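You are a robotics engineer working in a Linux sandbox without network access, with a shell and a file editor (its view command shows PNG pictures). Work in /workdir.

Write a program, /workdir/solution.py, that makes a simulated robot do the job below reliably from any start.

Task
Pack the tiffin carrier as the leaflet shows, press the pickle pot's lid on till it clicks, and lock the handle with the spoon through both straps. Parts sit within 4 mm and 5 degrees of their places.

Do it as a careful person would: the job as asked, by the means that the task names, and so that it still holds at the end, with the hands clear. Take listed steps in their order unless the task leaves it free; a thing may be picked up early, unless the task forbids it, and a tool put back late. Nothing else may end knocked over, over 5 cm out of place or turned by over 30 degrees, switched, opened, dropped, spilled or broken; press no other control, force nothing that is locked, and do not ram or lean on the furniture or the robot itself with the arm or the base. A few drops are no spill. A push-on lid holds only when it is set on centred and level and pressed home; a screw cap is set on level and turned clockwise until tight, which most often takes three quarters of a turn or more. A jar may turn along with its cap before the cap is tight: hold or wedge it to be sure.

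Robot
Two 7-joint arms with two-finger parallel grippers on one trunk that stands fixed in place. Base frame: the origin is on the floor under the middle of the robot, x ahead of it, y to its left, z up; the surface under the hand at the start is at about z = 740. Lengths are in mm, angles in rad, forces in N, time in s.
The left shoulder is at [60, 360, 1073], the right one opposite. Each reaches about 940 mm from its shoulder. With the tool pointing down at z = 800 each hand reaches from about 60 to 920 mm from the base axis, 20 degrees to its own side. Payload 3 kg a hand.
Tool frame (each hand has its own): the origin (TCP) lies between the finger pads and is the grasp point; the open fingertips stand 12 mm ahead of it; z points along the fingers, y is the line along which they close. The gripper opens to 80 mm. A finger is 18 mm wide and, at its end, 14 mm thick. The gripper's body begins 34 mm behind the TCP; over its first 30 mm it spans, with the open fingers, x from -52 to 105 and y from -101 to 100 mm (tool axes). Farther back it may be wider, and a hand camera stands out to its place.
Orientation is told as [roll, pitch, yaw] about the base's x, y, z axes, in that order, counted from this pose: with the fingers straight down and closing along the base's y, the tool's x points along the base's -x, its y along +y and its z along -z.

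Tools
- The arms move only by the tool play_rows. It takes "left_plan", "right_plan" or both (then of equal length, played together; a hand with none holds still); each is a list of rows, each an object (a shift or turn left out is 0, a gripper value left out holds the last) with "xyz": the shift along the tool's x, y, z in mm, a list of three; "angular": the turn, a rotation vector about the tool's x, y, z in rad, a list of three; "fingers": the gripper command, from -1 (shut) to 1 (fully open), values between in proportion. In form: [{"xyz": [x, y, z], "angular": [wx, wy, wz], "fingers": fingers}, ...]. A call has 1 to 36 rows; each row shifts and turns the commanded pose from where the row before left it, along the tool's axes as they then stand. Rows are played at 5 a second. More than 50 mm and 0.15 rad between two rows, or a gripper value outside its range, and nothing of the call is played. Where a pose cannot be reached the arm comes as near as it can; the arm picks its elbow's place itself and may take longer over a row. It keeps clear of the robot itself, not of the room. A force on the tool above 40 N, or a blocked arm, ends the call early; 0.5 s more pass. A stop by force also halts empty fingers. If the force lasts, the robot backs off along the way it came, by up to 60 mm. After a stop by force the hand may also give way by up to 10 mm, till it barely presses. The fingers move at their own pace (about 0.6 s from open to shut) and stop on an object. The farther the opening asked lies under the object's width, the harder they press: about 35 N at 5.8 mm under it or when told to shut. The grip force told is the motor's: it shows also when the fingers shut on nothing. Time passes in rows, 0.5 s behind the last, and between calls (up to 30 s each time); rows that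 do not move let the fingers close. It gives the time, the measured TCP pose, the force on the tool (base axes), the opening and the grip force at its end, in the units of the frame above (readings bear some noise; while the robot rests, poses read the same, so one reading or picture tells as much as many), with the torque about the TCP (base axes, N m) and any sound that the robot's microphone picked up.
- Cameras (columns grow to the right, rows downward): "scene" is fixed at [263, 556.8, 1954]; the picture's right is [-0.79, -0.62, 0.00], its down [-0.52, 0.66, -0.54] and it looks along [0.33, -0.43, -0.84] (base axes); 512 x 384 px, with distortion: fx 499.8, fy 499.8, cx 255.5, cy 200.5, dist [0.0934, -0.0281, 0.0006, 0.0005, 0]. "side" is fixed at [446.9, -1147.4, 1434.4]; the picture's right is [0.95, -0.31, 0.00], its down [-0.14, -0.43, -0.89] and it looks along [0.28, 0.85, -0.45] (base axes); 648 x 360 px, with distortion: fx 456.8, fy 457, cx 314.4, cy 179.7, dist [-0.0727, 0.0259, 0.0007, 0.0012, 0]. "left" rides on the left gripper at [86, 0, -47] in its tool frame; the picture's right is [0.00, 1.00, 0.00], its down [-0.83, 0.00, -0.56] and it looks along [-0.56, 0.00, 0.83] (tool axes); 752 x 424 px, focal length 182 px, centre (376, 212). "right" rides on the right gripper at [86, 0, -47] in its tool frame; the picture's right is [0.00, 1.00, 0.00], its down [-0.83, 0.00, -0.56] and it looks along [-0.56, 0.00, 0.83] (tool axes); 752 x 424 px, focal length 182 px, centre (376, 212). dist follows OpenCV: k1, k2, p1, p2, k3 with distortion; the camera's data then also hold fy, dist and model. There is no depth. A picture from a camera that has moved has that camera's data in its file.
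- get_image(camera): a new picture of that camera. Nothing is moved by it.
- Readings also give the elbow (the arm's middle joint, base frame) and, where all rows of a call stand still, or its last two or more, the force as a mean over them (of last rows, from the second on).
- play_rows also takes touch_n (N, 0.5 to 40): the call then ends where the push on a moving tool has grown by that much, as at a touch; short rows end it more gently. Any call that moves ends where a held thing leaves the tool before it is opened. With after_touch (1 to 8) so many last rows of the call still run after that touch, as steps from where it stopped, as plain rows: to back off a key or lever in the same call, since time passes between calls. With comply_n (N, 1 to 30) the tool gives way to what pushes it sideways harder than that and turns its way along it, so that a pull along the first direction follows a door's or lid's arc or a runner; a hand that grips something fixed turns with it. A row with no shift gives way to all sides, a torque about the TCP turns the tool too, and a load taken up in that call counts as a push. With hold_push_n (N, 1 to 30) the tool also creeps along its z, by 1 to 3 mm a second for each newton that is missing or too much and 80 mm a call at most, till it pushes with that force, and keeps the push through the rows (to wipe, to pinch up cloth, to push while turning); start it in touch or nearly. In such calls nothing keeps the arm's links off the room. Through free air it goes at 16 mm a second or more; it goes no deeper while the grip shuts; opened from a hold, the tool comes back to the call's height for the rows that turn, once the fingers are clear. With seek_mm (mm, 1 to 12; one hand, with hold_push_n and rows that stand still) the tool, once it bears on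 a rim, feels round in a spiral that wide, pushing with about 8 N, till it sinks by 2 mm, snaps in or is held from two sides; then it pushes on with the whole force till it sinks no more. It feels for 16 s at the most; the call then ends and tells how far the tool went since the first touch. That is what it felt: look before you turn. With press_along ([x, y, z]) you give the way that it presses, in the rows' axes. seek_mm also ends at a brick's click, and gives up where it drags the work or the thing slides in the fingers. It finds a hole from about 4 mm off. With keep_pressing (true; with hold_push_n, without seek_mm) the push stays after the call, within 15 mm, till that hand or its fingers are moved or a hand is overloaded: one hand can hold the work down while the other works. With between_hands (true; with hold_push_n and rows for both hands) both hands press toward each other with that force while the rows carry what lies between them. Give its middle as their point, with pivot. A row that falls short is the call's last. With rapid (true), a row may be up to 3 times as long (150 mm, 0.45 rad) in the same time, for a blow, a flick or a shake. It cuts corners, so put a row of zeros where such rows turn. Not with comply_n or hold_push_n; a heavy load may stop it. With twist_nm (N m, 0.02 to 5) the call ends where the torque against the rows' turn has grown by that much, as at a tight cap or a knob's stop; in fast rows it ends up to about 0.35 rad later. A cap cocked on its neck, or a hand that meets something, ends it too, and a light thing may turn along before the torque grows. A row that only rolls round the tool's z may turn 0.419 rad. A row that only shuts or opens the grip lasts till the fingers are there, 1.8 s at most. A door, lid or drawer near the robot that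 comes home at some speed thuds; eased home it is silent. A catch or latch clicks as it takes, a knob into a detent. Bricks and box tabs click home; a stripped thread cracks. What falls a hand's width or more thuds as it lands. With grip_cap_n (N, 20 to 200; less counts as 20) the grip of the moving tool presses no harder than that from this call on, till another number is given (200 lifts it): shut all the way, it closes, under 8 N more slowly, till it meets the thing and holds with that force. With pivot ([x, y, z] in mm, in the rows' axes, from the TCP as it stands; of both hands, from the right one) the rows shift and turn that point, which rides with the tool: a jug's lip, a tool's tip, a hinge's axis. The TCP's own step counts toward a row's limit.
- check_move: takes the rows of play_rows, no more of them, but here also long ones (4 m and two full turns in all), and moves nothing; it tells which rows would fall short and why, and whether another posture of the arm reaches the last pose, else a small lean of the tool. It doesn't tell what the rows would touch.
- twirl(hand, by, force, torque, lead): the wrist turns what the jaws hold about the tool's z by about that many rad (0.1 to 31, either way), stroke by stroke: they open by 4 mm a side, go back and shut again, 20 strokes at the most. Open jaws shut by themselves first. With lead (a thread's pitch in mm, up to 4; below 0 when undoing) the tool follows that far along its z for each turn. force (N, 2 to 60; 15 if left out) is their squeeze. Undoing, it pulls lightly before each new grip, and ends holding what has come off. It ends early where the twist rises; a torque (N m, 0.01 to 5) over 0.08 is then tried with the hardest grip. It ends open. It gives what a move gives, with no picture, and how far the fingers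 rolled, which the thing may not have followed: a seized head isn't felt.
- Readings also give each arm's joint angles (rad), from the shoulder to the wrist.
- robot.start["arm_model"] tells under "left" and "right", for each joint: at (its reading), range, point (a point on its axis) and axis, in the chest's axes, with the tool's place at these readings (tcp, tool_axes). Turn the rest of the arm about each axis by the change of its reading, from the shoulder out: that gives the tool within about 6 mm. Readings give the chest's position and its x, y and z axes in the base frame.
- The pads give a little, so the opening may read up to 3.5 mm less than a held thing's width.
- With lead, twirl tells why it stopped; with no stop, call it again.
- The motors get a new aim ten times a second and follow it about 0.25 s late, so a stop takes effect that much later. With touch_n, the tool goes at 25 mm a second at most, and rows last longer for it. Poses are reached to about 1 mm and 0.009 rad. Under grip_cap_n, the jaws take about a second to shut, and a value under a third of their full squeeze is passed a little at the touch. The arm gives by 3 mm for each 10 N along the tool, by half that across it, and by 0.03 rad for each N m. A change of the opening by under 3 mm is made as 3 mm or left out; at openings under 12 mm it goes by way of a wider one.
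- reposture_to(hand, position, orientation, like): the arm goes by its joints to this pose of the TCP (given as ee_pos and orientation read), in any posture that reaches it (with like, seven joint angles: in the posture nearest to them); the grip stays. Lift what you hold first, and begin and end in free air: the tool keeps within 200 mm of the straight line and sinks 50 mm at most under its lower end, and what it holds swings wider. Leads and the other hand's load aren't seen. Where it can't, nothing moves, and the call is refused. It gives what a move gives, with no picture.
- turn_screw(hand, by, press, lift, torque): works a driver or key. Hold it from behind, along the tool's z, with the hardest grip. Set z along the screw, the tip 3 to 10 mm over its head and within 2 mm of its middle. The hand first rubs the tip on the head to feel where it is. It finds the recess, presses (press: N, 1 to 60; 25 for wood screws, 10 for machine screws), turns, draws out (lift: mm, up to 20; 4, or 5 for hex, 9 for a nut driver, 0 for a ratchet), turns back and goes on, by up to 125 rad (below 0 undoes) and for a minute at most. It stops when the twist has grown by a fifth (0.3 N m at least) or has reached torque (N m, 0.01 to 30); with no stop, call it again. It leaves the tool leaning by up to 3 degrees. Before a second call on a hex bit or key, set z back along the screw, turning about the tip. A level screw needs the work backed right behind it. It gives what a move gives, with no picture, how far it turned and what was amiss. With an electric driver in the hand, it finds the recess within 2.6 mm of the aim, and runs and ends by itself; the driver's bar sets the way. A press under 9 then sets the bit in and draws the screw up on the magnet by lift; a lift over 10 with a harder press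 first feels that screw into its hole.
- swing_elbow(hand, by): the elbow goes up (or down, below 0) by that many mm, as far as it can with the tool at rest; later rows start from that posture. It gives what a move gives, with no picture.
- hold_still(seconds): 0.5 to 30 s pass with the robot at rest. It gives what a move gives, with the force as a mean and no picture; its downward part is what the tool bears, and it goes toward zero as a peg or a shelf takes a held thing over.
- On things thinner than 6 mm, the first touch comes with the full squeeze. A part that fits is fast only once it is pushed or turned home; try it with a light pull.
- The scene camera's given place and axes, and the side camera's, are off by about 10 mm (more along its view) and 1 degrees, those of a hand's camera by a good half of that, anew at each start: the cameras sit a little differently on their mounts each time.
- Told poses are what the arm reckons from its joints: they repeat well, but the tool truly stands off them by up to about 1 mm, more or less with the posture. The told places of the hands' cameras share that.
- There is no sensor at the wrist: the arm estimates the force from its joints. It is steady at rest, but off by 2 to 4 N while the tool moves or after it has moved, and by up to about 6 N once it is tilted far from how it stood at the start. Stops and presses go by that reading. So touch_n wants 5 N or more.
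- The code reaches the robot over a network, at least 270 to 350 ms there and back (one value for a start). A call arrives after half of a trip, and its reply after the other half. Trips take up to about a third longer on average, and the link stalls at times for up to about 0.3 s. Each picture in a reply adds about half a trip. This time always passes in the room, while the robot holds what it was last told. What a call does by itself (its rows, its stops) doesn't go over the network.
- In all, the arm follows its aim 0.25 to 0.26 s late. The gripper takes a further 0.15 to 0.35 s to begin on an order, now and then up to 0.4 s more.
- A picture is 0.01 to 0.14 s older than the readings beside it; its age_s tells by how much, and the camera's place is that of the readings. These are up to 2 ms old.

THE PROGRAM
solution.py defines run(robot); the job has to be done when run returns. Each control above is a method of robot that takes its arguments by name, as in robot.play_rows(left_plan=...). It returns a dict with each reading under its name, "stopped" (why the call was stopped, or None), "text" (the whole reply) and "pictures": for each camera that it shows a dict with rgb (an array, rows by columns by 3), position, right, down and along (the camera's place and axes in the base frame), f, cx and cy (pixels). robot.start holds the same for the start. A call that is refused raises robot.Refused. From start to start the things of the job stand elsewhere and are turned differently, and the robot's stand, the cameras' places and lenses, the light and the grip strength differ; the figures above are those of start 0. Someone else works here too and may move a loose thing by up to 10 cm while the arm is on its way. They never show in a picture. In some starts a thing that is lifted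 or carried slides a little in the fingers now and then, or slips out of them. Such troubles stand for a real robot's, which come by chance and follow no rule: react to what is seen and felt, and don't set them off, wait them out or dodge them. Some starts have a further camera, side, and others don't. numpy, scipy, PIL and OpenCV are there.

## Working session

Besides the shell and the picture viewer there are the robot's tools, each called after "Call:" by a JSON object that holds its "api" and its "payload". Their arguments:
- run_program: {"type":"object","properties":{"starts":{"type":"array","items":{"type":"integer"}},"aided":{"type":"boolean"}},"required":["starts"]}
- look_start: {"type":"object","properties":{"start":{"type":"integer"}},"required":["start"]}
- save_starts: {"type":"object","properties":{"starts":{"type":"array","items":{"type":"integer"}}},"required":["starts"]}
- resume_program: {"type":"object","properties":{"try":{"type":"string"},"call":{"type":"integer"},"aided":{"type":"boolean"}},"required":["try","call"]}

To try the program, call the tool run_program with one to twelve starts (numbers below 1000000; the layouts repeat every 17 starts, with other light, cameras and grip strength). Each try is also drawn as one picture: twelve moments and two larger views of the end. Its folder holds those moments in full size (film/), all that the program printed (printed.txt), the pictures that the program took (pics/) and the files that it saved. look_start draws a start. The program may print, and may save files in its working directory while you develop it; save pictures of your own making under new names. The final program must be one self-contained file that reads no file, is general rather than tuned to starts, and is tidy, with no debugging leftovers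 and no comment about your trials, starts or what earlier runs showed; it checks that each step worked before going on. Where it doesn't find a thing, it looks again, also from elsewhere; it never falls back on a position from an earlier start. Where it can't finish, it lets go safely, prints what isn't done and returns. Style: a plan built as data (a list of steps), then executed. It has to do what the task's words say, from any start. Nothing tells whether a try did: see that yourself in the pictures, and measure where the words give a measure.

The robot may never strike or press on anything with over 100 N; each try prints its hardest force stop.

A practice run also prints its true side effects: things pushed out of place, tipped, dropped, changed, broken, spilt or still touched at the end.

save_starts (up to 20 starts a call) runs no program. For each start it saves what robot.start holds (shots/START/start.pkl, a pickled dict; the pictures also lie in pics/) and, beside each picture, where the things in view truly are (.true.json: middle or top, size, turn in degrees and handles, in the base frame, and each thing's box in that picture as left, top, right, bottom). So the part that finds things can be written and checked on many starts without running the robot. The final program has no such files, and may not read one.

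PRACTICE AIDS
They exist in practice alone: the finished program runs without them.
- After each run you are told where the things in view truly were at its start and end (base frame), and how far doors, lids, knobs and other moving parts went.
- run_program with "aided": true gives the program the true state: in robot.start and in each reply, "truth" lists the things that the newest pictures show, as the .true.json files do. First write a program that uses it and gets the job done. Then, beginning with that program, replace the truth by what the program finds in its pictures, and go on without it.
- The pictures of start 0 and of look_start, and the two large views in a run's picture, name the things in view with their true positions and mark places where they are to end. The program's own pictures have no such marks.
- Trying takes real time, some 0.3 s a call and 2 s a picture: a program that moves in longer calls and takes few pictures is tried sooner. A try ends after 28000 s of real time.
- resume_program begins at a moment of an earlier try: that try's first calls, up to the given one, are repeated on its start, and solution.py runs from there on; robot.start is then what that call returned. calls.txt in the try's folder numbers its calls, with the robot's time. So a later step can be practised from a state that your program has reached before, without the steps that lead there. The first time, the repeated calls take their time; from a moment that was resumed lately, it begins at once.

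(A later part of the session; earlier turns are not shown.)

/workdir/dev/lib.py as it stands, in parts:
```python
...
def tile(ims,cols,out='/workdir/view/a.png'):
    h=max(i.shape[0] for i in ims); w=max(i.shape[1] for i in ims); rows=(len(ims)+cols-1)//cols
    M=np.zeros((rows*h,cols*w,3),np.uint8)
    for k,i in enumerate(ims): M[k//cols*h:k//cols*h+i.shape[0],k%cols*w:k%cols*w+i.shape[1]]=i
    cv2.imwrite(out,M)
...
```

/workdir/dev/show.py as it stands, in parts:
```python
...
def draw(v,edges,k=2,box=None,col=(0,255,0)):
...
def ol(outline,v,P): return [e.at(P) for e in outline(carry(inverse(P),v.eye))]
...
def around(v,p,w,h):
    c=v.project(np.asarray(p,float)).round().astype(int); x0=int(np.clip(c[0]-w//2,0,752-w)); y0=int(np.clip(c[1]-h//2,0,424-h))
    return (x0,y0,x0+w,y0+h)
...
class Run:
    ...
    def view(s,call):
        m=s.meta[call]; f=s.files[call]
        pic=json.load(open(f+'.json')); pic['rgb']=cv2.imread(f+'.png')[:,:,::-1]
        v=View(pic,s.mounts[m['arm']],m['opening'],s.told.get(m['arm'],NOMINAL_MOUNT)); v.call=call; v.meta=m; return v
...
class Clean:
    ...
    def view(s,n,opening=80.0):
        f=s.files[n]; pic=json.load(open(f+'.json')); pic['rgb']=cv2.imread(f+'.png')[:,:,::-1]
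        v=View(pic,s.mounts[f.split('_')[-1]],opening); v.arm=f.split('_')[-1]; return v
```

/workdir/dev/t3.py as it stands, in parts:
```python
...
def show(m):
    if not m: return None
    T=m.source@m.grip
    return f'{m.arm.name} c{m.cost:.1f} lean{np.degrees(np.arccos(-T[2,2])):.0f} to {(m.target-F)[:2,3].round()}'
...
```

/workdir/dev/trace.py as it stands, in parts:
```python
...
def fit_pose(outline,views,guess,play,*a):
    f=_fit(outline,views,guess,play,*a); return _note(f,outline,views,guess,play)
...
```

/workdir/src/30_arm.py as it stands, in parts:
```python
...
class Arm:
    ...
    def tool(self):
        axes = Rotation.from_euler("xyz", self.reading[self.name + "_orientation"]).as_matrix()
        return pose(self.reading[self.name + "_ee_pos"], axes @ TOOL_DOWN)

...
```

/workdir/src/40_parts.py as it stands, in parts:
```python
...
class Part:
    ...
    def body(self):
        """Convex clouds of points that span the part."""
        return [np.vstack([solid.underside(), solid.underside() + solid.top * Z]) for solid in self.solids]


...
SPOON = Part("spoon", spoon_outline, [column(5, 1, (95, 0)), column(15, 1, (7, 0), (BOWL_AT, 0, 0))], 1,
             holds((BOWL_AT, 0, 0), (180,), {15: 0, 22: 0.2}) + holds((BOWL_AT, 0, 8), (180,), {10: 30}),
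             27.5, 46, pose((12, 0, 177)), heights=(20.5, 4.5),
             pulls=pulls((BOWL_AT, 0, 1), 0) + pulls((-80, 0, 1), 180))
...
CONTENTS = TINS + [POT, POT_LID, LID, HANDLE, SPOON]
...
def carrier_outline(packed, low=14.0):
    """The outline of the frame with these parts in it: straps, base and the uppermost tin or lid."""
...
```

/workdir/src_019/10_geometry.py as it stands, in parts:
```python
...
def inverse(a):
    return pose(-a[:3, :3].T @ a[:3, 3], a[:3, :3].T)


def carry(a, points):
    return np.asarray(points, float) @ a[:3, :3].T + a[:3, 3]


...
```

View /workdir/view/a.png

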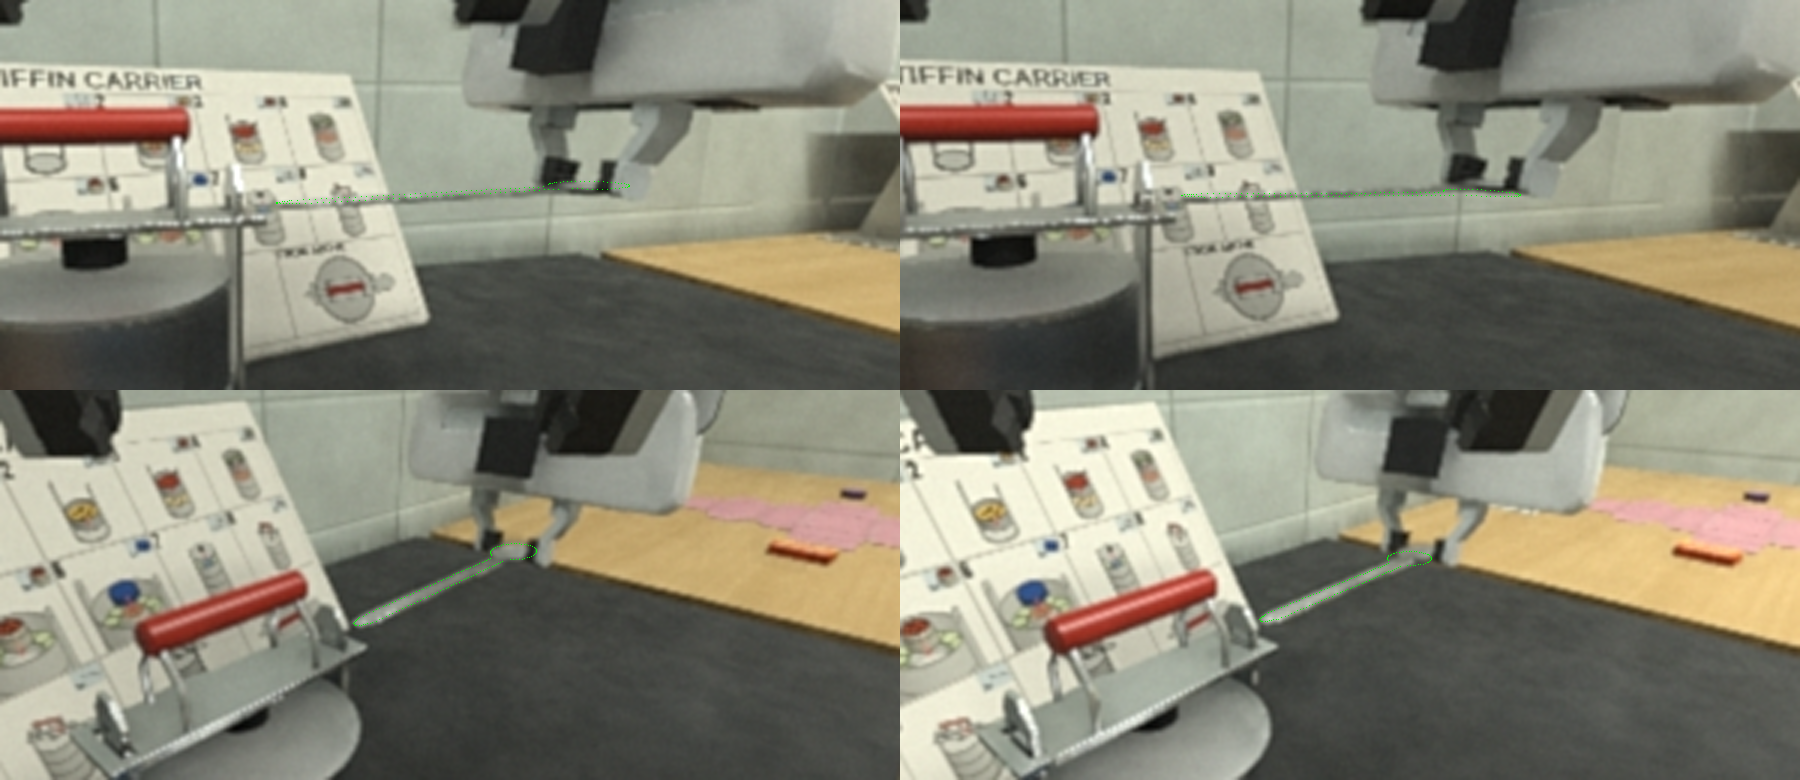

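```bash
cd /workdir && cat > dev/y1.py <<'EOF'
exec(open('/workdir/dev/show.py').read())
import glob
ims=[]
for name,call in (('054_start10',486),('054_start0',None),('054_start6',None),('053_start300011',None)):
    r=Run(name)
    fs=[f for f in r.fits if f[1]=='watch' and len(f[5])==6 and f[5][3]>0 and call in (None,f[0])]
    if not fs: continue
    f=fs[0]; v=r.view(f[0]); P=f[4]
    box=around(v,carry(P,(20,0,0)),220,200)
    ims.append(draw(v,ol(spoon_outline,v,P),3,box))
tile(ims,3)
EOF
python3 dev/y1.py; ls runs/*/meta.pk | wc -l; ls runs | sed 's/_.*//' | uniq -c | tail -25 | tr '\n' ' '
```

```text
107
     12 027       1 028       1 029       1 030      12 031       1 032      12 033       1 034       1 035       1 036      12 037       1 038      12 039       1 040      12 041       2 045       2 046       4 047      12 048       1 049       1 050      12 051       1 052       1 053      12 054 
```

View /workdir/view/a.png

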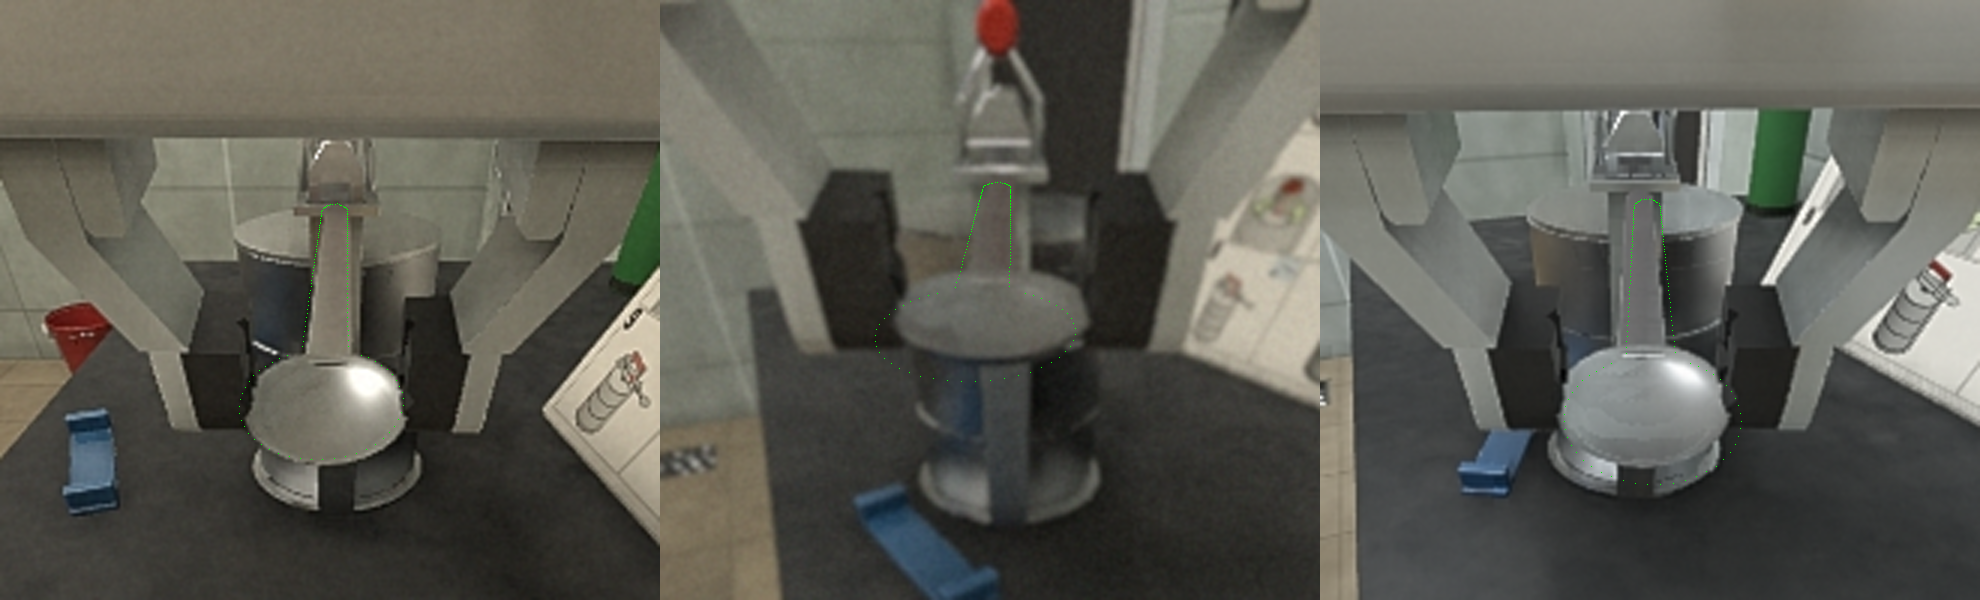

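```bash
cd /workdir && nproc && cat > dev/y2.py <<'EOF'
exec(open('/workdir/dev/show.py').read())
import glob, multiprocessing as mp
cv2.setNumThreads(1)
PLAY=(3,3,3,0.02,0.06,0.04)
def job(d):
    out=[]
    try: r=Run(d.split('/')[-2])
    except Exception as e: return out
    if r.dir!=d.rsplit('/',1)[0]: return out
    for f in r.fits:
        if f[1]=='watch' and len(f[5])==6 and f[5][3]>0:
            try:
                views=[r.view(c) for c in f[2]]; own=r.view(f[0])
            except Exception as e: continue
            if own.meta['arm']==views[0].meta['arm']: continue
            g=f[3]
            A=fit_pose(spoon_outline,views,g,PLAY)
            J=fit_pose(spoon_outline,views+[own],g,PLAY)
            B=fit_pose(spoon_outline,views,J.place,PLAY,(2,1.5))
            def pts(P): return carry(inverse(own.tool@inverse(own.meta['load'][1])),carry(P,[(-100,0,0),(78,0,0)])).ravel()-(-100,0,0,78,0,0)
            def iny(P): return carry(inverse(own.tool),carry(P,[(-100,0,0),(78,0,0)]))[:,1]
            out.append((r.dir.split('/')[-1],f[0],len(views),A.share,J.share,B.share,pts(A.place),pts(J.place),pts(B.place),iny(A.place),iny(J.place),iny(B.place)))
    return out
ds=[d for d in sorted(glob.glob('/workdir/runs/*/meta.pk')) if int(d.split('/')[-2][:3])>=25]
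with mp.Pool(4) as p: res=sum(p.map(job,ds),[])
pickle.dump(res,open('/tmp/y2.pk','wb'))
print(len(res))
for k,n in ((9,'A'),(10,'J'),(11,'B')):
    y=np.array([x[k][1] for x in res]); print(n,'bowl y in tool rms',np.sqrt(np.mean(y**2)).round(2),'max',np.abs(y).max().round(1))
for k,n in ((7,'J'),(8,'B')):
    d=np.array([x[k]-x[6] for x in res]); print(n,'-A rms',np.sqrt((d**2).mean(0)).round(2),'max',np.abs(d).max(0).round(1),'mean',d.mean(0).round(2))
for x in res:
    if np.abs(x[7]-x[6])[[1,2]].max()>1 or np.abs(x[8]-x[6]).max()>2.5: print(*x[:3],np.round(x[3:6],2),x[6].round(1),x[7].round(1),x[8].round(1))
EOF
time python3 dev/y2.py
```

```text
2
176
A bowl y in tool rms 2.85 max 12.4
J bowl y in tool rms 1.8 max 11.1
B bowl y in tool rms 2.35 max 12.5
J -A rms [1.65 1.67 1.19 1.66 1.8  1.19] max [6.6 6.9 6.9 6.7 7.4 6.4] mean [-0.99 -0.91  0.54 -0.98 -0.82  0.62]
B -A rms [0.84 0.95 0.71 0.86 1.39 1.08] max [3.4 6.6 6.4 3.5 8.  7.1] mean [-0.41 -0.33  0.18 -0.41 -0.55  0.27]
027_start30 436 2 [0.67 0.43 0.65] [-0.7  1.7 -9.4 -1.   1.7  0.6] [-1.7 -5.  -2.7 -1.8  1.2  0.5] [-1.5  0.6 -8.8 -1.8  1.6  0.6]
027_start30 442 2 [0.61 0.53 0.64] [-1.1 -0.3  0.  -1.2  3.3 -0.6] [-0.7 -0.6  0.2 -0.7 -1.   0.3] [-0.5  0.4 -0.2 -0.5 -0.3  0.4]
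027_start30 448 2 [0.64 0.6  0.69] [-0.1 -1.5  0.3 -0.1 -0.6 -0.1] [-0.1 -2.1  0.5 -0.1 -4.2  0.8] [ 0.4 -1.2  0.1  0.4 -3.2  0.7]
027_start38 346 3 [0.86 0.8  0.87] [-0.   2.5 -0.4 -0.   0.9 -0.8] [-1.4  1.4  0.2 -1.4 -0.1 -0.1] [-0.1  2.5 -0.3 -0.1  0.8 -0.9]
027_start38 370 3 [0.84 0.77 0.84] [-0.2  0.3 -0.2 -0.2 -0.1  0.1] [-0.9 -0.9  0.4 -0.9 -0.6  0.5] [-0.3  0.3 -0.2 -0.3 -0.2  0.2]
027_start40 346 2 [0.76 0.7  0.77] [-0.6  2.2 -1.4 -0.6  1.9 -1.1] [-3.3 -0.4 -0.4 -3.3  0.1  0.4] [-1.4  2.  -1.2 -1.4  1.5 -0.9]
027_start40 352 2 [0.78 0.72 0.75] [-1.5 -0.7  0.3 -1.5 -0.4  0.1] [-4.  -2.5  0.8 -4.  -1.9  1.1] [-2.7 -1.   0.4 -2.7 -1.   0.3]
027_start40 358 2 [0.8  0.7  0.79] [ 1.   0.6 -0.4  1.   0.3 -0.1] [-2.3 -1.6  0.2 -2.3 -1.7  1. ] [ 0.5  0.4 -0.4  0.5 -0.1  0. ]
027_start41 395 3 [0.68 0.66 0.68] [-2.1  2.8 -0.4 -2.1  1.5  0.1] [-3.9  0.4  1.2 -3.9  0.2  0.6] [-2.6  2.5 -0.2 -2.6  1.3  0.1]
033_start36 399 2 [0.8  0.65 0.79] [ 0.5  0.4  0.   0.5  0.7 -0. ] [-2.3 -0.7  0.2 -2.4 -0.2  0.9] [-0.3  0.1  0.1 -0.3  0.7  0. ]
033_start47 345 2 [0.75 0.73 0.76] [-1.1  2.  -3.1 -1.1  0.8 -1. ] [-2.2  0.3 -2.5 -2.2 -0.2 -0.7] [-2.1  1.9 -3.1 -2.1  0.4 -0.9]
033_start47 351 2 [0.8  0.67 0.8 ] [ 1.1  0.3  0.1  1.1  0.6 -0.2] [-0.3 -1.9  0.8 -0.3 -1.   0.5] [ 0.9 -0.   0.2  0.9  0.6 -0.3]
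033_start47 357 2 [0.76 0.67 0.77] [-1.1 -0.3 -0.4 -1.1 -0.3  0.1] [-2.1 -2.   0.2 -2.1 -1.7  0.6] [-1.7 -0.6 -0.2 -1.7 -0.6  0.2]
033_start56 344 2 [0.56 0.55 0.6 ] [-2.7  0.8 -2.6 -2.7  1.1 -1.4] [-4.9 -2.4 -1.1 -4.9  0.1 -0.4] [-4.5 -1.2 -1.8 -4.6  0.4 -1.2]
033_start56 350 2 [0.67 0.58 0.66] [-0.1 -0.  -0.2 -0.1 -0.8 -0. ] [-2.4 -1.3  0.6 -2.4 -1.9  0.9] [-1.1 -0.6  0.1 -1.1 -1.3  0.1]
033_start56 356 2 [0.6  0.64 0.62] [-0.7 -0.4  1.3 -0.7 -0.1  0.5] [-3.  -2.8  3.2 -3.  -0.5  1.1] [-3.  -2.1  2.5 -3.  -1.   0.9]
033_start57 347 3 [0.61 0.6  0.61] [-0.6  2.2 -1.  -0.6  1.6 -0.5] [-2.5 -0.2  0.6 -2.5  0.   0.5] [-1.   1.8 -0.8 -1.   1.4 -0.3]
033_start57 355 3 [0.62 0.64 0.65] [-0.9 -0.5 -0.3 -0.9 -0.1  0.4] [-2.4 -2.7  1.7 -2.4 -1.5  1. ] [-1.5 -1.  -0.2 -1.5 -0.5  0.7]
033_start58 346 3 [0.77 0.64 0.79] [-2.1  1.7 -1.4 -2.1  1.4 -0.8] [-4.3  0.   0.  -4.3  0.2  0.2] [-2.4  1.6 -1.3 -2.4  1.3 -0.8]
034_start56 356 2 [0.63 0.63 0.68] [ 0.9  0.8 -0.3  0.9  2.4  0.2] [-0.1  0.1  1.4 -0.1  2.1  0.5] [ 1.   0.7 -0.2  1.   2.6  0.2]
034_start56 362 2 [0.69 0.6  0.69] [-0.5 -0.3  0.2 -0.5 -0.7 -0. ] [-1.  -1.4  0.4 -1.  -0.3  0.1] [-1.  -0.9  0.4 -1.  -0.7  0. ]
034_start56 392 2 [0.65 0.64 0.64] [ 0.3 -0.4 -0.4  0.3  0.6 -0.3] [-1.4 -2.2  0.5 -1.4  0.9  0. ] [-0.2 -0.8 -0.2 -0.2  0.5 -0.3]
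034_start56 398 2 [0.69 0.66 0.68] [ 0.3 -0.   0.3  0.3  0.8  0.2] [-1.2 -0.9  1.4 -1.2 -0.3  0.7] [-0.4 -0.5  0.6 -0.4  0.6  0.4]
034_start56 441 2 [0.62 0.68 0.62] [-2.1 -1.3 -3.5 -2.1  1.  -1.5] [-4.9 -3.1 -1.8 -4.9  0.3 -0.8] [-3.7 -2.5 -2.8 -3.8  0.6 -1.4]
034_start56 447 2 [0.68 0.68 0.67] [-0.7 -0.8  0.4 -0.7 -0.6  0.1] [-2.8 -2.2  1.2 -2.8 -1.2  0.8] [-2.1 -2.   0.9 -2.1 -1.1  0.4]
034_start56 453 2 [0.67 0.66 0.67] [ 0.3  1.1 -0.5  0.3 -0.8  0.4] [-1.7 -0.4  1.1 -1.7 -1.   0.8] [-0.8  0.9 -0.4 -0.9 -1.2  0.6]
035_start56 344 2 [0.61 0.6  0.6 ] [-1.   3.1 -3.6 -1.   1.6 -1.8] [-4.3  0.8 -1.7 -4.3 -0.5 -0.7] [-2.3  2.6 -3.3 -2.3  1.3 -1.7]
035_start56 350 2 [0.67 0.64 0.65] [-1.7 -0.3 -0.1 -1.7 -1.3  0.4] [-3.5 -2.6  0.8 -3.5 -1.6  0.9] [-3.3 -1.6  0.4 -3.3 -1.9  0.7]
035_start56 356 2 [0.71 0.64 0.71] [ 0.2 -0.6  0.   0.2  0.6 -0.6] [-2.2 -3.1  1.1 -2.2  0.2  0.5] [-0.9 -1.5  0.5 -0.9  0.3 -0.4]
035_start56 456 2 [0.66 0.57 0.68] [-2.3  2.9 -2.  -2.3  0.4 -1.4] [-4.  -0.7 -0.9 -4.  -0.1 -0.5] [-3.5  1.8 -1.6 -3.5  0.1 -1.2]
035_start56 462 2 [0.68 0.68 0.7 ] [-2.1 -2.   0.5 -2.1 -0.4  0.3] [-3.1 -3.2  1.1 -3.1 -0.2  0.6] [-3.3 -3.3  1.1 -3.4 -0.9  0.5]
035_start56 468 2 [0.68 0.62 0.67] [ 0.3  1.3 -0.5  0.3 -0.2  0.1] [-0.8 -0.9  0.4 -0.8 -0.   0.4] [-0.   1.  -0.4 -0.  -0.3  0.2]
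035_start56 562 2 [0.61 0.62 0.64] [-3.9  0.4 -1.  -3.9  0.1 -0.8] [-5.5 -2.1 -0.3 -5.5 -0.  -0.1] [-5.9 -1.4 -0.3 -5.9 -0.3 -0.6]
035_start56 668 2 [0.59 0.59 0.62] [-3.2  0.7 -3.  -3.2  0.2 -1.9] [-4.9 -1.3 -2.1 -4.9 -0.3 -1.2] [-4.8 -1.1 -2.4 -4.8 -0.2 -1.7]
035_start56 680 2 [0.59 0.53 0.57] [-0.   0.5 -0.7 -0.   1.1 -1.2] [-2.7 -0.7  0.5 -2.7 -0.9  0.2] [-0.7  0.1 -0.4 -0.7  0.8 -1. ]
035_start56 686 2 [0.65 0.61 0.66] [-0.9  0.6 -0.1 -0.9 -1.8  0.9] [-2.5 -1.1  0.8 -2.5 -2.2  1.5] [-2.  -0.2  0.3 -2.1 -2.3  1.2]
035_start56 780 2 [0.62 0.56 0.55] [-2.6  0.7 -0.4 -2.6 -0.1 -1. ] [-4.  -1.3  0.3 -4.  -0.3 -0.1] [-3.9 -0.8  0.1 -3.9 -0.5 -0.8]
035_start56 786 2 [0.68 0.66 0.67] [-1.6 -0.7  0.6 -1.6  0.4 -0.1] [-2.6 -2.1  1.  -2.6  0.   0.7] [-2.7 -1.8  1.  -2.7  0.   0.2]
035_start56 792 2 [0.68 0.65 0.69] [-0.5  0.5 -0.2 -0.5 -0.9  0.6] [-1.6 -1.3  0.8 -1.6 -0.7  0.7] [-1.1  0.2  0.  -1.1 -1.2  0.7]
035_start56 886 2 [0.58 0.55 0.55] [-2.2  0.8 -0.9 -2.2  0.9 -0.7] [-3.8 -1.5 -0.2 -3.8  0.   0.2] [-3.5 -0.6 -0.4 -3.5  0.5 -0.6]
035_start56 892 2 [0.7  0.67 0.7 ] [-0.2  0.3 -0.  -0.2 -0.4 -0.2] [-2.8 -1.1  0.9 -2.8 -1.5  0.7] [-1.5 -0.4  0.3 -1.5 -1.   0. ]
035_start56 898 2 [0.63 0.63 0.63] [-1.9 -0.9  0.4 -1.9 -0.9  0.2] [-3.3 -2.2  1.1 -3.3 -0.1  0.8] [-3.1 -1.9  0.9 -3.1 -1.3  0.4]
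035_start56 904 2 [0.68 0.55 0.65] [ 0.3  0.3  0.   0.3 -0.1 -0.3] [-0.9 -1.5  0.6 -0.9  0.6  0.7] [-0.1 -0.5  0.3 -0.1 -0.1 -0.2]
035_start56 998 2 [0.63 0.6  0.62] [-2.4 -0.1 -3.7 -2.4  1.4 -3.1] [-4.9 -1.7 -2.7 -4.9  0.4 -1.9] [-4.  -1.4 -3.2 -4.   1.1 -2.9]
035_start56 1004 2 [0.68 0.64 0.68] [-0.6 -0.1  0.4 -0.6 -0.7  0.5] [-2.7 -2.   1.3 -2.7 -1.5  1.2] [-1.8 -1.1  0.8 -1.8 -1.2  0.8]
035_start56 1010 2 [0.63 0.65 0.66] [-1.5  0.5 -0.2 -1.5 -0.1 -0. ] [-2.9 -1.7  0.9 -2.9 -0.6  0.5] [-2.6 -0.5  0.2 -2.6 -0.5  0.2]
035_start56 1104 2 [0.67 0.59 0.64] [-0.5  2.7 -4.2 -0.5  2.  -1.7] [-3.8  0.1 -2.4 -3.8 -0.6 -0.4] [-1.5  2.3 -4.  -1.6  1.7 -1.6]
035_start56 1110 2 [0.65 0.65 0.68] [-1.6 -0.1  0.4 -1.6 -1.1  0.1] [-4.1 -2.9  1.3 -4.1 -2.1  1.1] [-3.4 -2.3  1.1 -3.4 -1.8  0.5]
035_start56 1116 2 [0.68 0.63 0.7 ] [ 0.5 -0.4  0.   0.5  0.5  0. ] [-2.4 -3.   1.1 -2.4 -0.8  1.1] [-0.9 -1.2  0.4 -1.  -0.1  0.3]
035_start56 1211 2 [0.64 0.6  0.61] [-2.   2.1 -3.  -2.   0.6 -1.8] [-3.5  1.1 -2.4 -3.6 -1.  -0.7] [-3.1  1.6 -2.8 -3.1  0.1 -1.7]
035_start56 1217 2 [0.69 0.66 0.69] [-0.5  0.2  0.3 -0.5  0.2  0.2] [-2.6 -1.7  1.3 -2.6 -0.6  1. ] [-1.5 -0.5  0.6 -1.5 -0.2  0.3]
035_start56 1223 2 [0.67 0.62 0.67] [-0.6 -0.6 -0.1 -0.6 -0.7  0.6] [-1.6 -1.7  0.5 -1.6 -0.8  0.9] [-1.3 -1.2  0.1 -1.3 -1.   0.7]
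035_start56 1317 2 [0.72 0.68 0.67] [-2.8 -0.4 -2.5 -2.8  0.8 -2. ] [-4.4 -2.3 -1.9 -4.4  0.1 -1.3] [-4.2 -1.9 -2.  -4.2  0.5 -1.8]
035_start56 1323 2 [0.68 0.69 0.69] [-1.7 -0.4  0.2 -1.7 -0.8  0.4] [-2.4 -1.9  0.8 -2.4 -0.7  0.6] [-2.7 -1.2  0.5 -2.7 -1.2  0.6]
035_start56 1329 2 [0.64 0.6  0.63] [ 1.2  2.  -1.1  1.2 -0.  -0.5] [-1.2 -1.   0.9 -1.2 -0.3  0.1] [ 0.4  1.7 -1.   0.4 -0.4 -0.4]
035_start56 1335 2 [0.66 0.65 0.64] [ 0.6 -1.3  0.3  0.6 -0.1 -0. ] [-1.1 -2.6  1.1 -1.1 -0.2  0.8] [-0.1 -2.4  0.7 -0.1 -0.4  0.1]
036_start56 344 2 [0.67 0.62 0.67] [-2.9  1.  -3.8 -2.9  0.4 -1.9] [-4.2 -0.2 -3.3 -4.2 -0.5 -1.1] [-3.9  0.5 -3.6 -3.9  0.  -1.8]
037_start65 415 2 [0.46 0.44 0.52] [-0.3 -0.9 -6.4 -0.3 -2.  -2.5] [-3.5 -4.5 -5.6 -3.5 -0.5 -2.5] [-2.  -3.7 -5.7 -2.1 -1.3 -2.8]
037_start65 433 2 [0.59 0.51 0.64] [-1.4 -1.   0.2 -1.4  0.5 -0.1] [-3.1 -2.4  0.8 -3.1 -0.8  0.9] [-1.3 -0.7  0.1 -1.3 -2.7  1. ]
037_start69 347 3 [0.82 0.72 0.82] [-2.7  0.9 -1.2 -2.7  1.2  0.2] [-2.9 -0.2 -0.7 -2.9  0.8  0.2] [-2.8  0.8 -1.  -2.8  1.1  0.1]
037_start70 390 2 [0.62 0.61 0.62] [-0.5 -1.4  0.4 -0.5 -1.2  0.2] [-0.8 -0.2 -0.  -0.8  1.2  0.2] [-0.7 -1.4  0.4 -0.7 -1.1  0.2]
037_start70 396 2 [0.64 0.66 0.6 ] [-0.9 -0.3 -0.7 -0.9 -0.1 -0.6] [-2.7  1.1 -1.4 -2.7  2.3 -0.8] [-3.2 -1.  -0.6 -3.2  1.3 -0.8]
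037_start71 441 3 [0.75 0.58 0.84] [  0.6  -3.2 -11.8   0.3  -1.9  -1.2] [ 0.5 -6.7 -7.2  0.4 -1.6 -1.6] [ -0.   -2.4 -12.8  -0.4  -2.3  -0.8]
037_start72 346 3 [0.88 0.73 0.88] [-0.5  1.1 -2.4 -0.5  0.4 -0.5] [-2.5 -0.5 -1.2 -2.5 -0.5  0.5] [-0.7  1.1 -2.3 -0.7  0.3 -0.5]
037_start73 363 2 [0.67 0.69 0.71] [-1.9 -1.2  1.2 -2.   4.  -3.8] [-1.7 -1.   0.7 -1.8  1.   0.4] [-1.7 -1.   0.8 -1.7 -1.   0.3]
047_start500028 425 3 [0.8  0.73 0.8 ] [ 1.2  0.2 -0.2  1.2  0.2  0.1] [ 0.3 -0.8  0.5  0.3 -0.1  0.6] [ 1.2  0.2 -0.1  1.2  0.2  0.1]
047_start96 363 3 [0.8  0.73 0.8 ] [ 0.5  1.3 -0.1  0.5  2.   1.3] [-0.4 -0.2  1.  -0.4  0.5  1.3] [ 0.4  1.2 -0.   0.4  2.   1.3]
047_start96 371 3 [0.81 0.76 0.82] [ 0.9  0.4 -0.3  0.9 -0.1  0.1] [-0.3 -1.   0.7 -0.3 -1.8  0.1] [ 0.8  0.4 -0.3  0.8 -0.2  0.1]
049_start200012 437 3 [0.84 0.77 0.84] [ 0.9  0.6 -0.4  0.9  0.2 -0.2] [ 0.1 -0.4 -0.   0.1 -0.3  0.5] [ 0.9  0.5 -0.3  0.9  0.2 -0.2]
049_start200012 445 3 [0.83 0.79 0.83] [-0.8 -0.1 -0.3 -0.8 -0.3  0.1] [-1.8 -1.3  0.3 -1.8 -0.6  0.7] [-0.9 -0.2 -0.3 -0.9 -0.3  0.1]
050_start200012 373 2 [0.73 0.65 0.72] [-1.1 -0.2 -2.  -1.1 -0.3 -2.3] [-2.3 -1.4 -1.2 -2.3 -0.1 -2.3] [-1.5 -0.4 -1.8 -1.5 -0.2 -2.3]
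054_start0 457 2 [0.87 0.52 0.83] [-0.4 -2.7 -5.5 -0.5 -2.5 -3.3] [-7.1 -9.  -1.  -7.2 -2.9 -2.8] [-2.  -3.3 -5.1 -2.  -2.6 -3.3]
054_start0 463 2 [0.78 0.61 0.85] [-2.4 -2.9  0.8 -2.5  3.  -1.1] [-0.4 -1.8  0.3 -0.4  0.6 -0.1] [-1.1 -2.   0.5 -1.1  0.1  0.1]
054_start10 480 2 [0.64 0.72 0.65] [-1.  -0.5 -4.5 -1.  -0.4 -1.2] [ 0.8  0.6 -4.6  0.8 -0.1 -1.3] [ 0.4  0.3 -4.6  0.4 -0.6 -1.2]
054_start10 486 2 [0.66 0.71 0.65] [ 1.1  0.1 -0.1  1.1 -0.6  0.2] [ 1.8  1.1 -0.2  1.8  0.3 -0.2] [ 1.8  0.8 -0.2  1.8 -0.7  0.2]
054_start10 492 2 [0.57 0.72 0.67] [-0.1  0.6  0.3 -0.4  8.3 -6.7] [ 1.   0.8 -0.2  1.   0.9 -0.3] [ 1.1  1.1 -0.3  1.   0.3 -0.1]
054_start10 498 2 [0.5  0.52 0.58] [-0.9 -0.9  0.  -0.9  0.4 -0.2] [-1.1 -2.1  0.6 -1.1 -1.3 -1.1] [-2.  -1.5  0.5 -2.  -1.5 -0.8]
054_start10 580 2 [0.55 0.64 0.62] [-0.6 -1.5  1.6 -1.   7.1 -6.6] [ 1.2 -0.1  0.6  1.2  1.3 -0.3] [-0.3 -1.2  0.9 -0.3 -0.5  0.5]
054_start10 613 2 [0.61 0.45 0.57] [ 1.3  3.7 -4.7  1.3  2.1  0. ] [-0.5 -3.2  2.2 -0.5 -4.   0.5] [-0.3 -2.8  1.7 -0.3 -1.1  0.2]
054_start10 619 2 [0.65 0.49 0.56] [3.  0.7 0.1 3.  1.  0.2] [ 0.8 -6.   5.3  0.6 -0.4  0.3] [-0.4 -5.9  5.6 -0.5 -1.4  0.3]
054_start10 689 2 [0.58 0.68 0.67] [-2.  -2.6  1.5 -2.4  5.7 -6.6] [ 1.1 -0.  -0.2  1.1  0.4 -0.7] [-0.4 -1.1  0.2 -0.4 -1.1 -0.2]
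054_start10 710 2 [0.59 0.46 0.53] [-0.2  0.6  1.4 -0.2  0.3 -0.3] [ 1.2  2.   0.9  1.2 -3.4  0. ] [ 0.4  1.3  1.1  0.3 -1.5 -0.1]
054_start10 792 2 [0.6  0.7  0.65] [-1.6 -1.7  0.9 -2.   6.8 -6.7] [ 0.5  0.  -0.3  0.5  1.1 -0.8] [ 0.2 -0.2 -0.5  0.2 -0.3 -0.2]
054_start10 813 2 [0.55 0.48 0.55] [ 0.4 -1.   1.1  0.4  0.3  0.3] [ 2.1  0.   0.9  2.1 -3.2  0.3] [ 0.9 -0.7  1.   0.9 -0.2  0.2]
054_start6 1018 2 [0.74 0.68 0.73] [ 3.3  3.3 -6.3  3.3  1.6 -2.6] [ 0.5  0.5 -5.1  0.5 -0.1 -1.6] [ 3.7  3.5 -6.4  3.6  1.4 -2.6]
054_start6 1024 2 [0.74 0.63 0.74] [ 1.3  0.4 -0.1  1.3 -0.   0. ] [-2.6 -3.   1.1 -2.6 -1.9  1.1] [ 0.7  0.   0.1  0.7 -0.4  0.2]
real	0m15.035s
user	0m27.601s
sys	0m1.199s
```

```bash
cd /workdir && cat > dev/y2.py <<'EOF'
exec(open('/workdir/dev/show.py').read())
import glob, multiprocessing as mp
cv2.setNumThreads(1)
PLAY=(3,3,3,0.02,0.06,0.04)
def job(d):
    out=[]
    try: r=Run(d.split('/')[-2])
    except Exception as e: return out
    if r.dir!=d.rsplit('/',1)[0]: return out
    for n,f in enumerate(r.fits):
        if f[1]=='watch' and len(f[5])==6 and f[5][3]>0:
            try:
                views=[r.view(c) for c in f[2]]; own=r.view(f[0])
            except Exception as e: continue
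            if own.meta['arm']==views[0].meta['arm']: continue
            g=f[3]; F=r.fits[n-1][4]
            A=fit_pose(spoon_outline,views,g,PLAY)
            held=inverse(own.meta['load'][1])
            past=own.past([carry(held,c) for c in SPOON.body()])
            Hs=[fit_pose(o,[past],F,(0,3,3,0,0,0),(3,2,1.5)) for o in (head_outline,straps_outline,carrier_outline(CONTENTS))]
            H=Hs[0]
            o2=copy.copy(own); o2.camera=F@inverse(H.place)@own.camera; o2.tool=F@inverse(H.place)@own.tool
            J=fit_pose(spoon_outline,views+[o2],g,PLAY)
            def pts(P): return carry(inverse(g),carry(P,[(-100,0,0),(78,0,0)])).ravel()-(-100,0,0,78,0,0)
            out.append((r.dir.split('/')[-1],f[0],len(views),A.share,J.share,[(h.share,h.count,*(inverse(F)@h.place)[1:3,3]) for h in Hs],pts(A.place),pts(J.place)))
    return out
ds=[d for d in sorted(glob.glob('/workdir/runs/*/meta.pk')) if int(d.split('/')[-2][:3])>=25]
with mp.Pool(2) as p: res=sum(p.map(job,ds),[])
H=np.array([x[5] for x in res]); print('share,count,dy,dz mean\n',H.mean(0).round(2),'\nsd\n',H.std(0).round(2),'\nmin',H.min(0)[:,:2])
print('diff of dy between outlines',(H[:,1,2]-H[:,0,2]).std().round(2),(H[:,2,2]-H[:,0,2]).std().round(2))
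for name,sel in (('good',[x for x in res if x[2]==3 and x[3]>.78]),('3',[x for x in res if x[2]==3 and x[3]<=.78]),('2',[x for x in res if x[2]==2])):
    d=np.array([x[7]-x[6] for x in sel]); print(name,len(sel),'J-A mean',d.mean(0).round(2),'sd',d.std(0).round(2),'share',np.mean([x[4] for x in sel]).round(2))
EOF
time python3 dev/y2.py
```

```text
share,count,dy,dz mean
 [[  0.47 145.68   0.07   1.04]
 [  0.79  60.06  -0.04   0.24]
 [  0.66 105.57  -0.05   0.53]] 
sd
 [[ 0.12 40.44  1.11  0.89]
 [ 0.1  13.5   0.99  1.03]
 [ 0.11 23.26  1.1   1.02]] 
min [[ 0.097 32.   ]
 [ 0.119 11.   ]
 [ 0.127 16.   ]]
diff of dy between outlines 0.61 0.52
good 42 J-A mean [-0.01 -0.25  0.13 -0.01  0.23 -0.16] sd [0.61 0.45 0.25 0.6  0.62 0.31] share 0.76
3 17 J-A mean [-0.09 -0.78  0.65 -0.09 -0.11 -0.21] sd [0.86 1.39 1.49 0.83 0.63 0.55] share 0.64
2 117 J-A mean [-0.08 -1.1   0.51 -0.07 -1.01  0.3 ] sd [1.16 1.34 1.01 1.18 1.9  1.3 ] share 0.63
real	0m20.429s
user	0m34.466s
sys	0m0.964s
```

```bash
cd /workdir && awk -F'[][ ]' '$2>=786' runs/054_start10/log.txt | grep -v -E "rice tin|curry tin|salad tin|pickle pot|tiffin lid" | cut -c1-170 | head -60; cat runs/054_start10/printed.txt | tail -12 | cut -c1-200
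```

```text
[786 1300s]    watch spoon d [-0.2 -0.9 -1.9] [ 0.6 -0.8 -0.2] 0.64/198 [ 765.3 -103.8  916.2] y-93.2 t1.2 
[791 1308s]    watch head d [-0.1  0.1  0. ] [ 0.   0.  -0.1] 0.64/623 [775.2  78.4 739.2] y-93.9 t0.0 
[791 1308s]    watch straps d [ 0.1 -0.2  0. ] [ 0.   0.  -0.2] 0.91/230 [775.   78.3 739.2] y-94.2 t0.0 
[792 1308s]    watch spoon d [-1.8  3.1 -3.3] [0.2 2.4 2.7] 0.60/185 [766.3 -99.7 913.9] y-91.0 t2.3 
[797 1316s]    watch head d [-0.2 -0.   0.3] [0.  0.  0.2] 0.64/624 [775.   78.5 739.5] y-93.9 t0.0 
[797 1316s]    watch straps d [ 0.1 -0.1  0. ] [ 0.   0.  -0.2] 0.89/229 [774.9  78.4 739.5] y-94.1 t0.0 
[798 1316s]    watch spoon d [-0.8  1.  -0.7] [0.3 0.3 0.2] 0.55/172 [ 762.7 -101.   917. ] y-93.8 t0.4 
[798 1316s]    carrier head d [-0.  0.  0.] [0. 0. 0.] 0.65/311 [774.9  78.4 739.5] y-94.1 t0.0 
[801 1320s]    carrier head d [-0.  0.  0.] [0. 0. 0.] 0.64/306 [774.9  78.4 739.5] y-94.1 t0.0 
[804 1323s]    carrier head d [-1.1  0.   0. ] [0. 0. 0.] 0.54/259 [775.   79.5 739.5] y-94.1 t0.0 
[805 1326s]    MOVED tiffin frame [775.0, 79.0, 838.0] [776.0, 86.0, 842.0] yaw 86.0 86.0 tilt 4
[805 1326s]    MOVED tiffin handle [776.0, 80.0, 935.0] [776.0, 93.0, 939.0] yaw 86.0 86.0 tilt 3
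[807 1326s]    carrier head d [-13.9   0.    0. ] [0. 0. 0.] 0.28/144 [775.9  92.3 739.5] y-94.1 t0.0 
[808 1330s]    MOVED tiffin frame [776.0, 86.0, 842.0] [774.0, 79.0, 837.0] yaw 86.0 85.0 tilt 0
[808 1330s]    MOVED tiffin handle [777.0, 93.0, 939.0] [775.0, 80.0, 935.0] yaw 86.0 86.0 tilt 0
[812 1334s]    watch head d [-1.  -0.5 -0.3] [ 0.   0.  -0.4] 0.63/631 [774.5  79.4 739.2] y-94.6 t0.0 
[812 1334s]    watch straps d [ 0.  -0.2  0. ] [ 0.   0.  -0.2] 0.91/235 [774.3  79.4 739.2] y-94.8 t0.0 
[813 1334s]    watch spoon d [ 0.4 -0.2  0.7] [0.3 0.2 0.4] 0.55/173 [761.1 -98.3 918.3] y-93.6 t0.6 
[818 1342s]    watch head d [0.1 0.2 0.2] [0.  0.  0.3] 0.64/637 [774.5  79.4 739.4] y-94.5 t0.0 
[818 1342s]    watch straps d [ 0.  -0.1  0. ] [ 0.   0.  -0.2] 0.91/236 [774.4  79.4 739.4] y-94.8 t0.0 
[819 1342s]    watch spoon d [ 0.5  0.6 -0.6] [ 0.2 -0.2 -0. ] 0.56/176 [ 760.3 -100.8  916.7] y-95.0 t0.2 
[819 1342s]    carrier head d [0. 0. 0.] [0. 0. 0.] 0.65/313 [774.4  79.4 739.4] y-94.8 t0.0 
[822 1346s]    carrier head d [-0.  0.  0.] [0. 0. 0.] 0.67/325 [774.4  79.4 739.4] y-94.8 t0.0 
[825 1349s]    carrier head d [-0.1  0.   0. ] [0. 0. 0.] 0.66/319 [774.4  79.5 739.4] y-94.8 t0.0 
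[828 1352s]    carrier head d [0.1 0.  0. ] [0. 0. 0.] 0.67/325 [774.4  79.3 739.4] y-94.8 t0.0 
[831 1357s]    carrier head d [-0.  0.  0.] [0. 0. 0.] 0.66/320 [774.4  79.4 739.4] y-94.8 t0.0 
[834 1362s]    carrier head d [ 0.2 -0.   0. ] [0. 0. 0.] 0.62/302 [774.4  79.2 739.4] y-94.8 t0.0 
[835 1367s]    MOVED tiffin handle [774.0, 78.0, 935.0] [773.0, 82.0, 936.0] yaw 85.0 84.0 tilt 3
[837 1367s]    carrier head d [-0.6  0.   0. ] [0. 0. 0.] 0.42/195 [774.4  79.9 739.4] y-94.8 t0.0 
[840 1370s]    carrier head d [-2.1 -0.   0. ] [0. 0. 0.] 0.40/195 [774.5  81.5 739.4] y-94.8 t0.0 
[841 1378s]    MOVED tiffin frame [773.0, 80.0, 838.0] [761.0, -59.0, 838.0] yaw 83.0 83.0 tilt 0
[841 1378s]    MOVED tiffin handle [773.0, 84.0, 936.0] [761.0, -57.0, 936.0] yaw 83.0 83.0 tilt 3
[845 1382s]    watch head d [17.5  0.1 -1.1] [ 0.   0.  -0.1] 0.19/197 [773.   61.9 738.3] y-94.8 t0.0 
[845 1382s] TROUBLE the frame is not where it was
[848 1389s]    MOVED tiffin frame [761.0, -59.0, 838.0] [747.0, -79.0, 845.0] yaw 83.0 67.0 tilt 8
[848 1389s]    MOVED tiffin handle [761.0, -57.0, 936.0] [724.0, -110.0, 953.0] yaw 83.0 74.0 tilt 42
[848 1389s]    STOP stopped in row 8 (right hand): the force on the tool passed its limit  [419.4, 447.7, 1081.6] [702.7, -200.3, 856.2]
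[848 1389s] TROUBLE a move ended early (stopped in row 8 (right hand): the force on the tool passed its limit at 48 N (the readings are from after the stop); the commande
[849 1390s]    MOVED tiffin frame [747.0, -79.0, 845.0] [758.0, -83.0, 842.0] yaw 67.0 55.0 tilt 4
[849 1390s]    MOVED tiffin handle [724.0, -110.0, 953.0] [725.0, -101.0, 952.0] yaw 74.0 67.0 tilt 43
[850 1392s]    MOVED tiffin frame [758.0, -83.0, 842.0] [759.0, -81.0, 844.0] yaw 55.0 55.0 tilt 6
[850 1392s]    STOP stopped in row 4 (right hand): the force on the tool passed its limit  [418.8, 447.6, 1081.8] [705.1, -200.7, 857.7]
[850 1392s] TROUBLE a move ended early (stopped in row 4 (right hand): the force on the tool passed its limit at 50 N (the readings are from after the stop); the commande
[852 1395s]    MOVED tiffin frame [759.0, -82.0, 844.0] [757.0, -85.0, 846.0] yaw 55.0 54.0 tilt 9
[852 1395s]    MOVED tiffin handle [726.0, -103.0, 952.0] [720.0, -110.0, 953.0] yaw 68.0 68.0 tilt 48
[852 1395s]    STOP stopped in row 4 (right hand): the force on the tool passed its limit  [418.5, 448.1, 1081.8] [702.9, -202.8, 852.8]
[852 1395s] TROUBLE a move ended early (stopped in row 4 (right hand): the force on the tool passed its limit at 46 N (the readings are from after the stop); the commande
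[854 1398s]    STOP stopped in row 4 (right hand): the force on the tool passed its limit  [418.4, 448.4, 1081.8] [703.0, -202.8, 852.5]
[854 1398s] TROUBLE a move ended early (stopped in row 4 (right hand): the force on the tool passed its limit at 45 N (the readings are from after the stop); the commande
[856 1400s]    MOVED tiffin frame [759.0, -86.0, 846.0] [761.0, -81.0, 848.0] yaw 53.0 53.0 tilt 12
[856 1400s]    STOP stopped in row 4 (right hand): the force on the tool passed its limit  [418.5, 448.1, 1081.8] [704.3, -203.4, 850.8]
[856 1400s] TROUBLE a move ended early (stopped in row 4 (right hand): the force on the tool passed its limit at 49 N (the readings are from after the stop); the commande
[857 1403s]    MOVED tiffin frame [761.0, -81.0, 848.0] [798.0, -53.0, 837.0] yaw 53.0 52.0 tilt 0
[857 1403s]    MOVED tiffin handle [722.0, -109.0, 951.0] [793.0, -66.0, 936.0] yaw 67.0 49.0 tilt 23
[857 1403s]    STOP stopped in row 6 (right hand): the held thing left the tool; the comma [418.5, 447.9, 1081.8] [622.8, -273.6, 846.3]
[857 1403s] TROUBLE a move ended early (stopped in row 6 (right hand): the held thing left the tool; the commanded pose is now the measured one)
[857 1403s] GAVE UP
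Trying to lock the handle with the spoon through both straps: the spoon does not go through the straps.
Trying to lock the handle with the spoon through both straps: the spoon does not go through the straps.
Trying to lock the handle with the spoon through both straps: the spoon is not where it was set down.
Trying to lock the handle with the spoon through both straps: the spoon does not go through the straps.
Trying to lock the handle with the spoon through both straps: the frame is not where it was.
Trying to lock the handle with the spoon through both straps: a move ended early (stopped in row 8 (right hand): the force on the tool passed its limit at 48 N (the readings are from after the stop); 
Trying to lock the handle with the spoon through both straps: a move ended early (stopped in row 4 (right hand): the force on the tool passed its limit at 50 N (the readings are from after the stop); 
Trying to lock the handle with the spoon through both straps: a move ended early (stopped in row 4 (right hand): the force on the tool passed its limit at 46 N (the readings are from after the stop); 
Trying to lock the handle with the spoon through both straps: a move ended early (stopped in row 4 (right hand): the force on the tool passed its limit at 45 N (the readings are from after the stop); 
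While leaving the work: a move ended early (stopped in row 4 (right hand): the force on the tool passed its limit at 49 N (the readings are from after the stop); the commanded pose is now the measured
While leaving the work: a move ended early (stopped in row 6 (right hand): the held thing left the tool; the commanded pose is now the measured one).
Not done: lock the handle with the spoon through both straps
```

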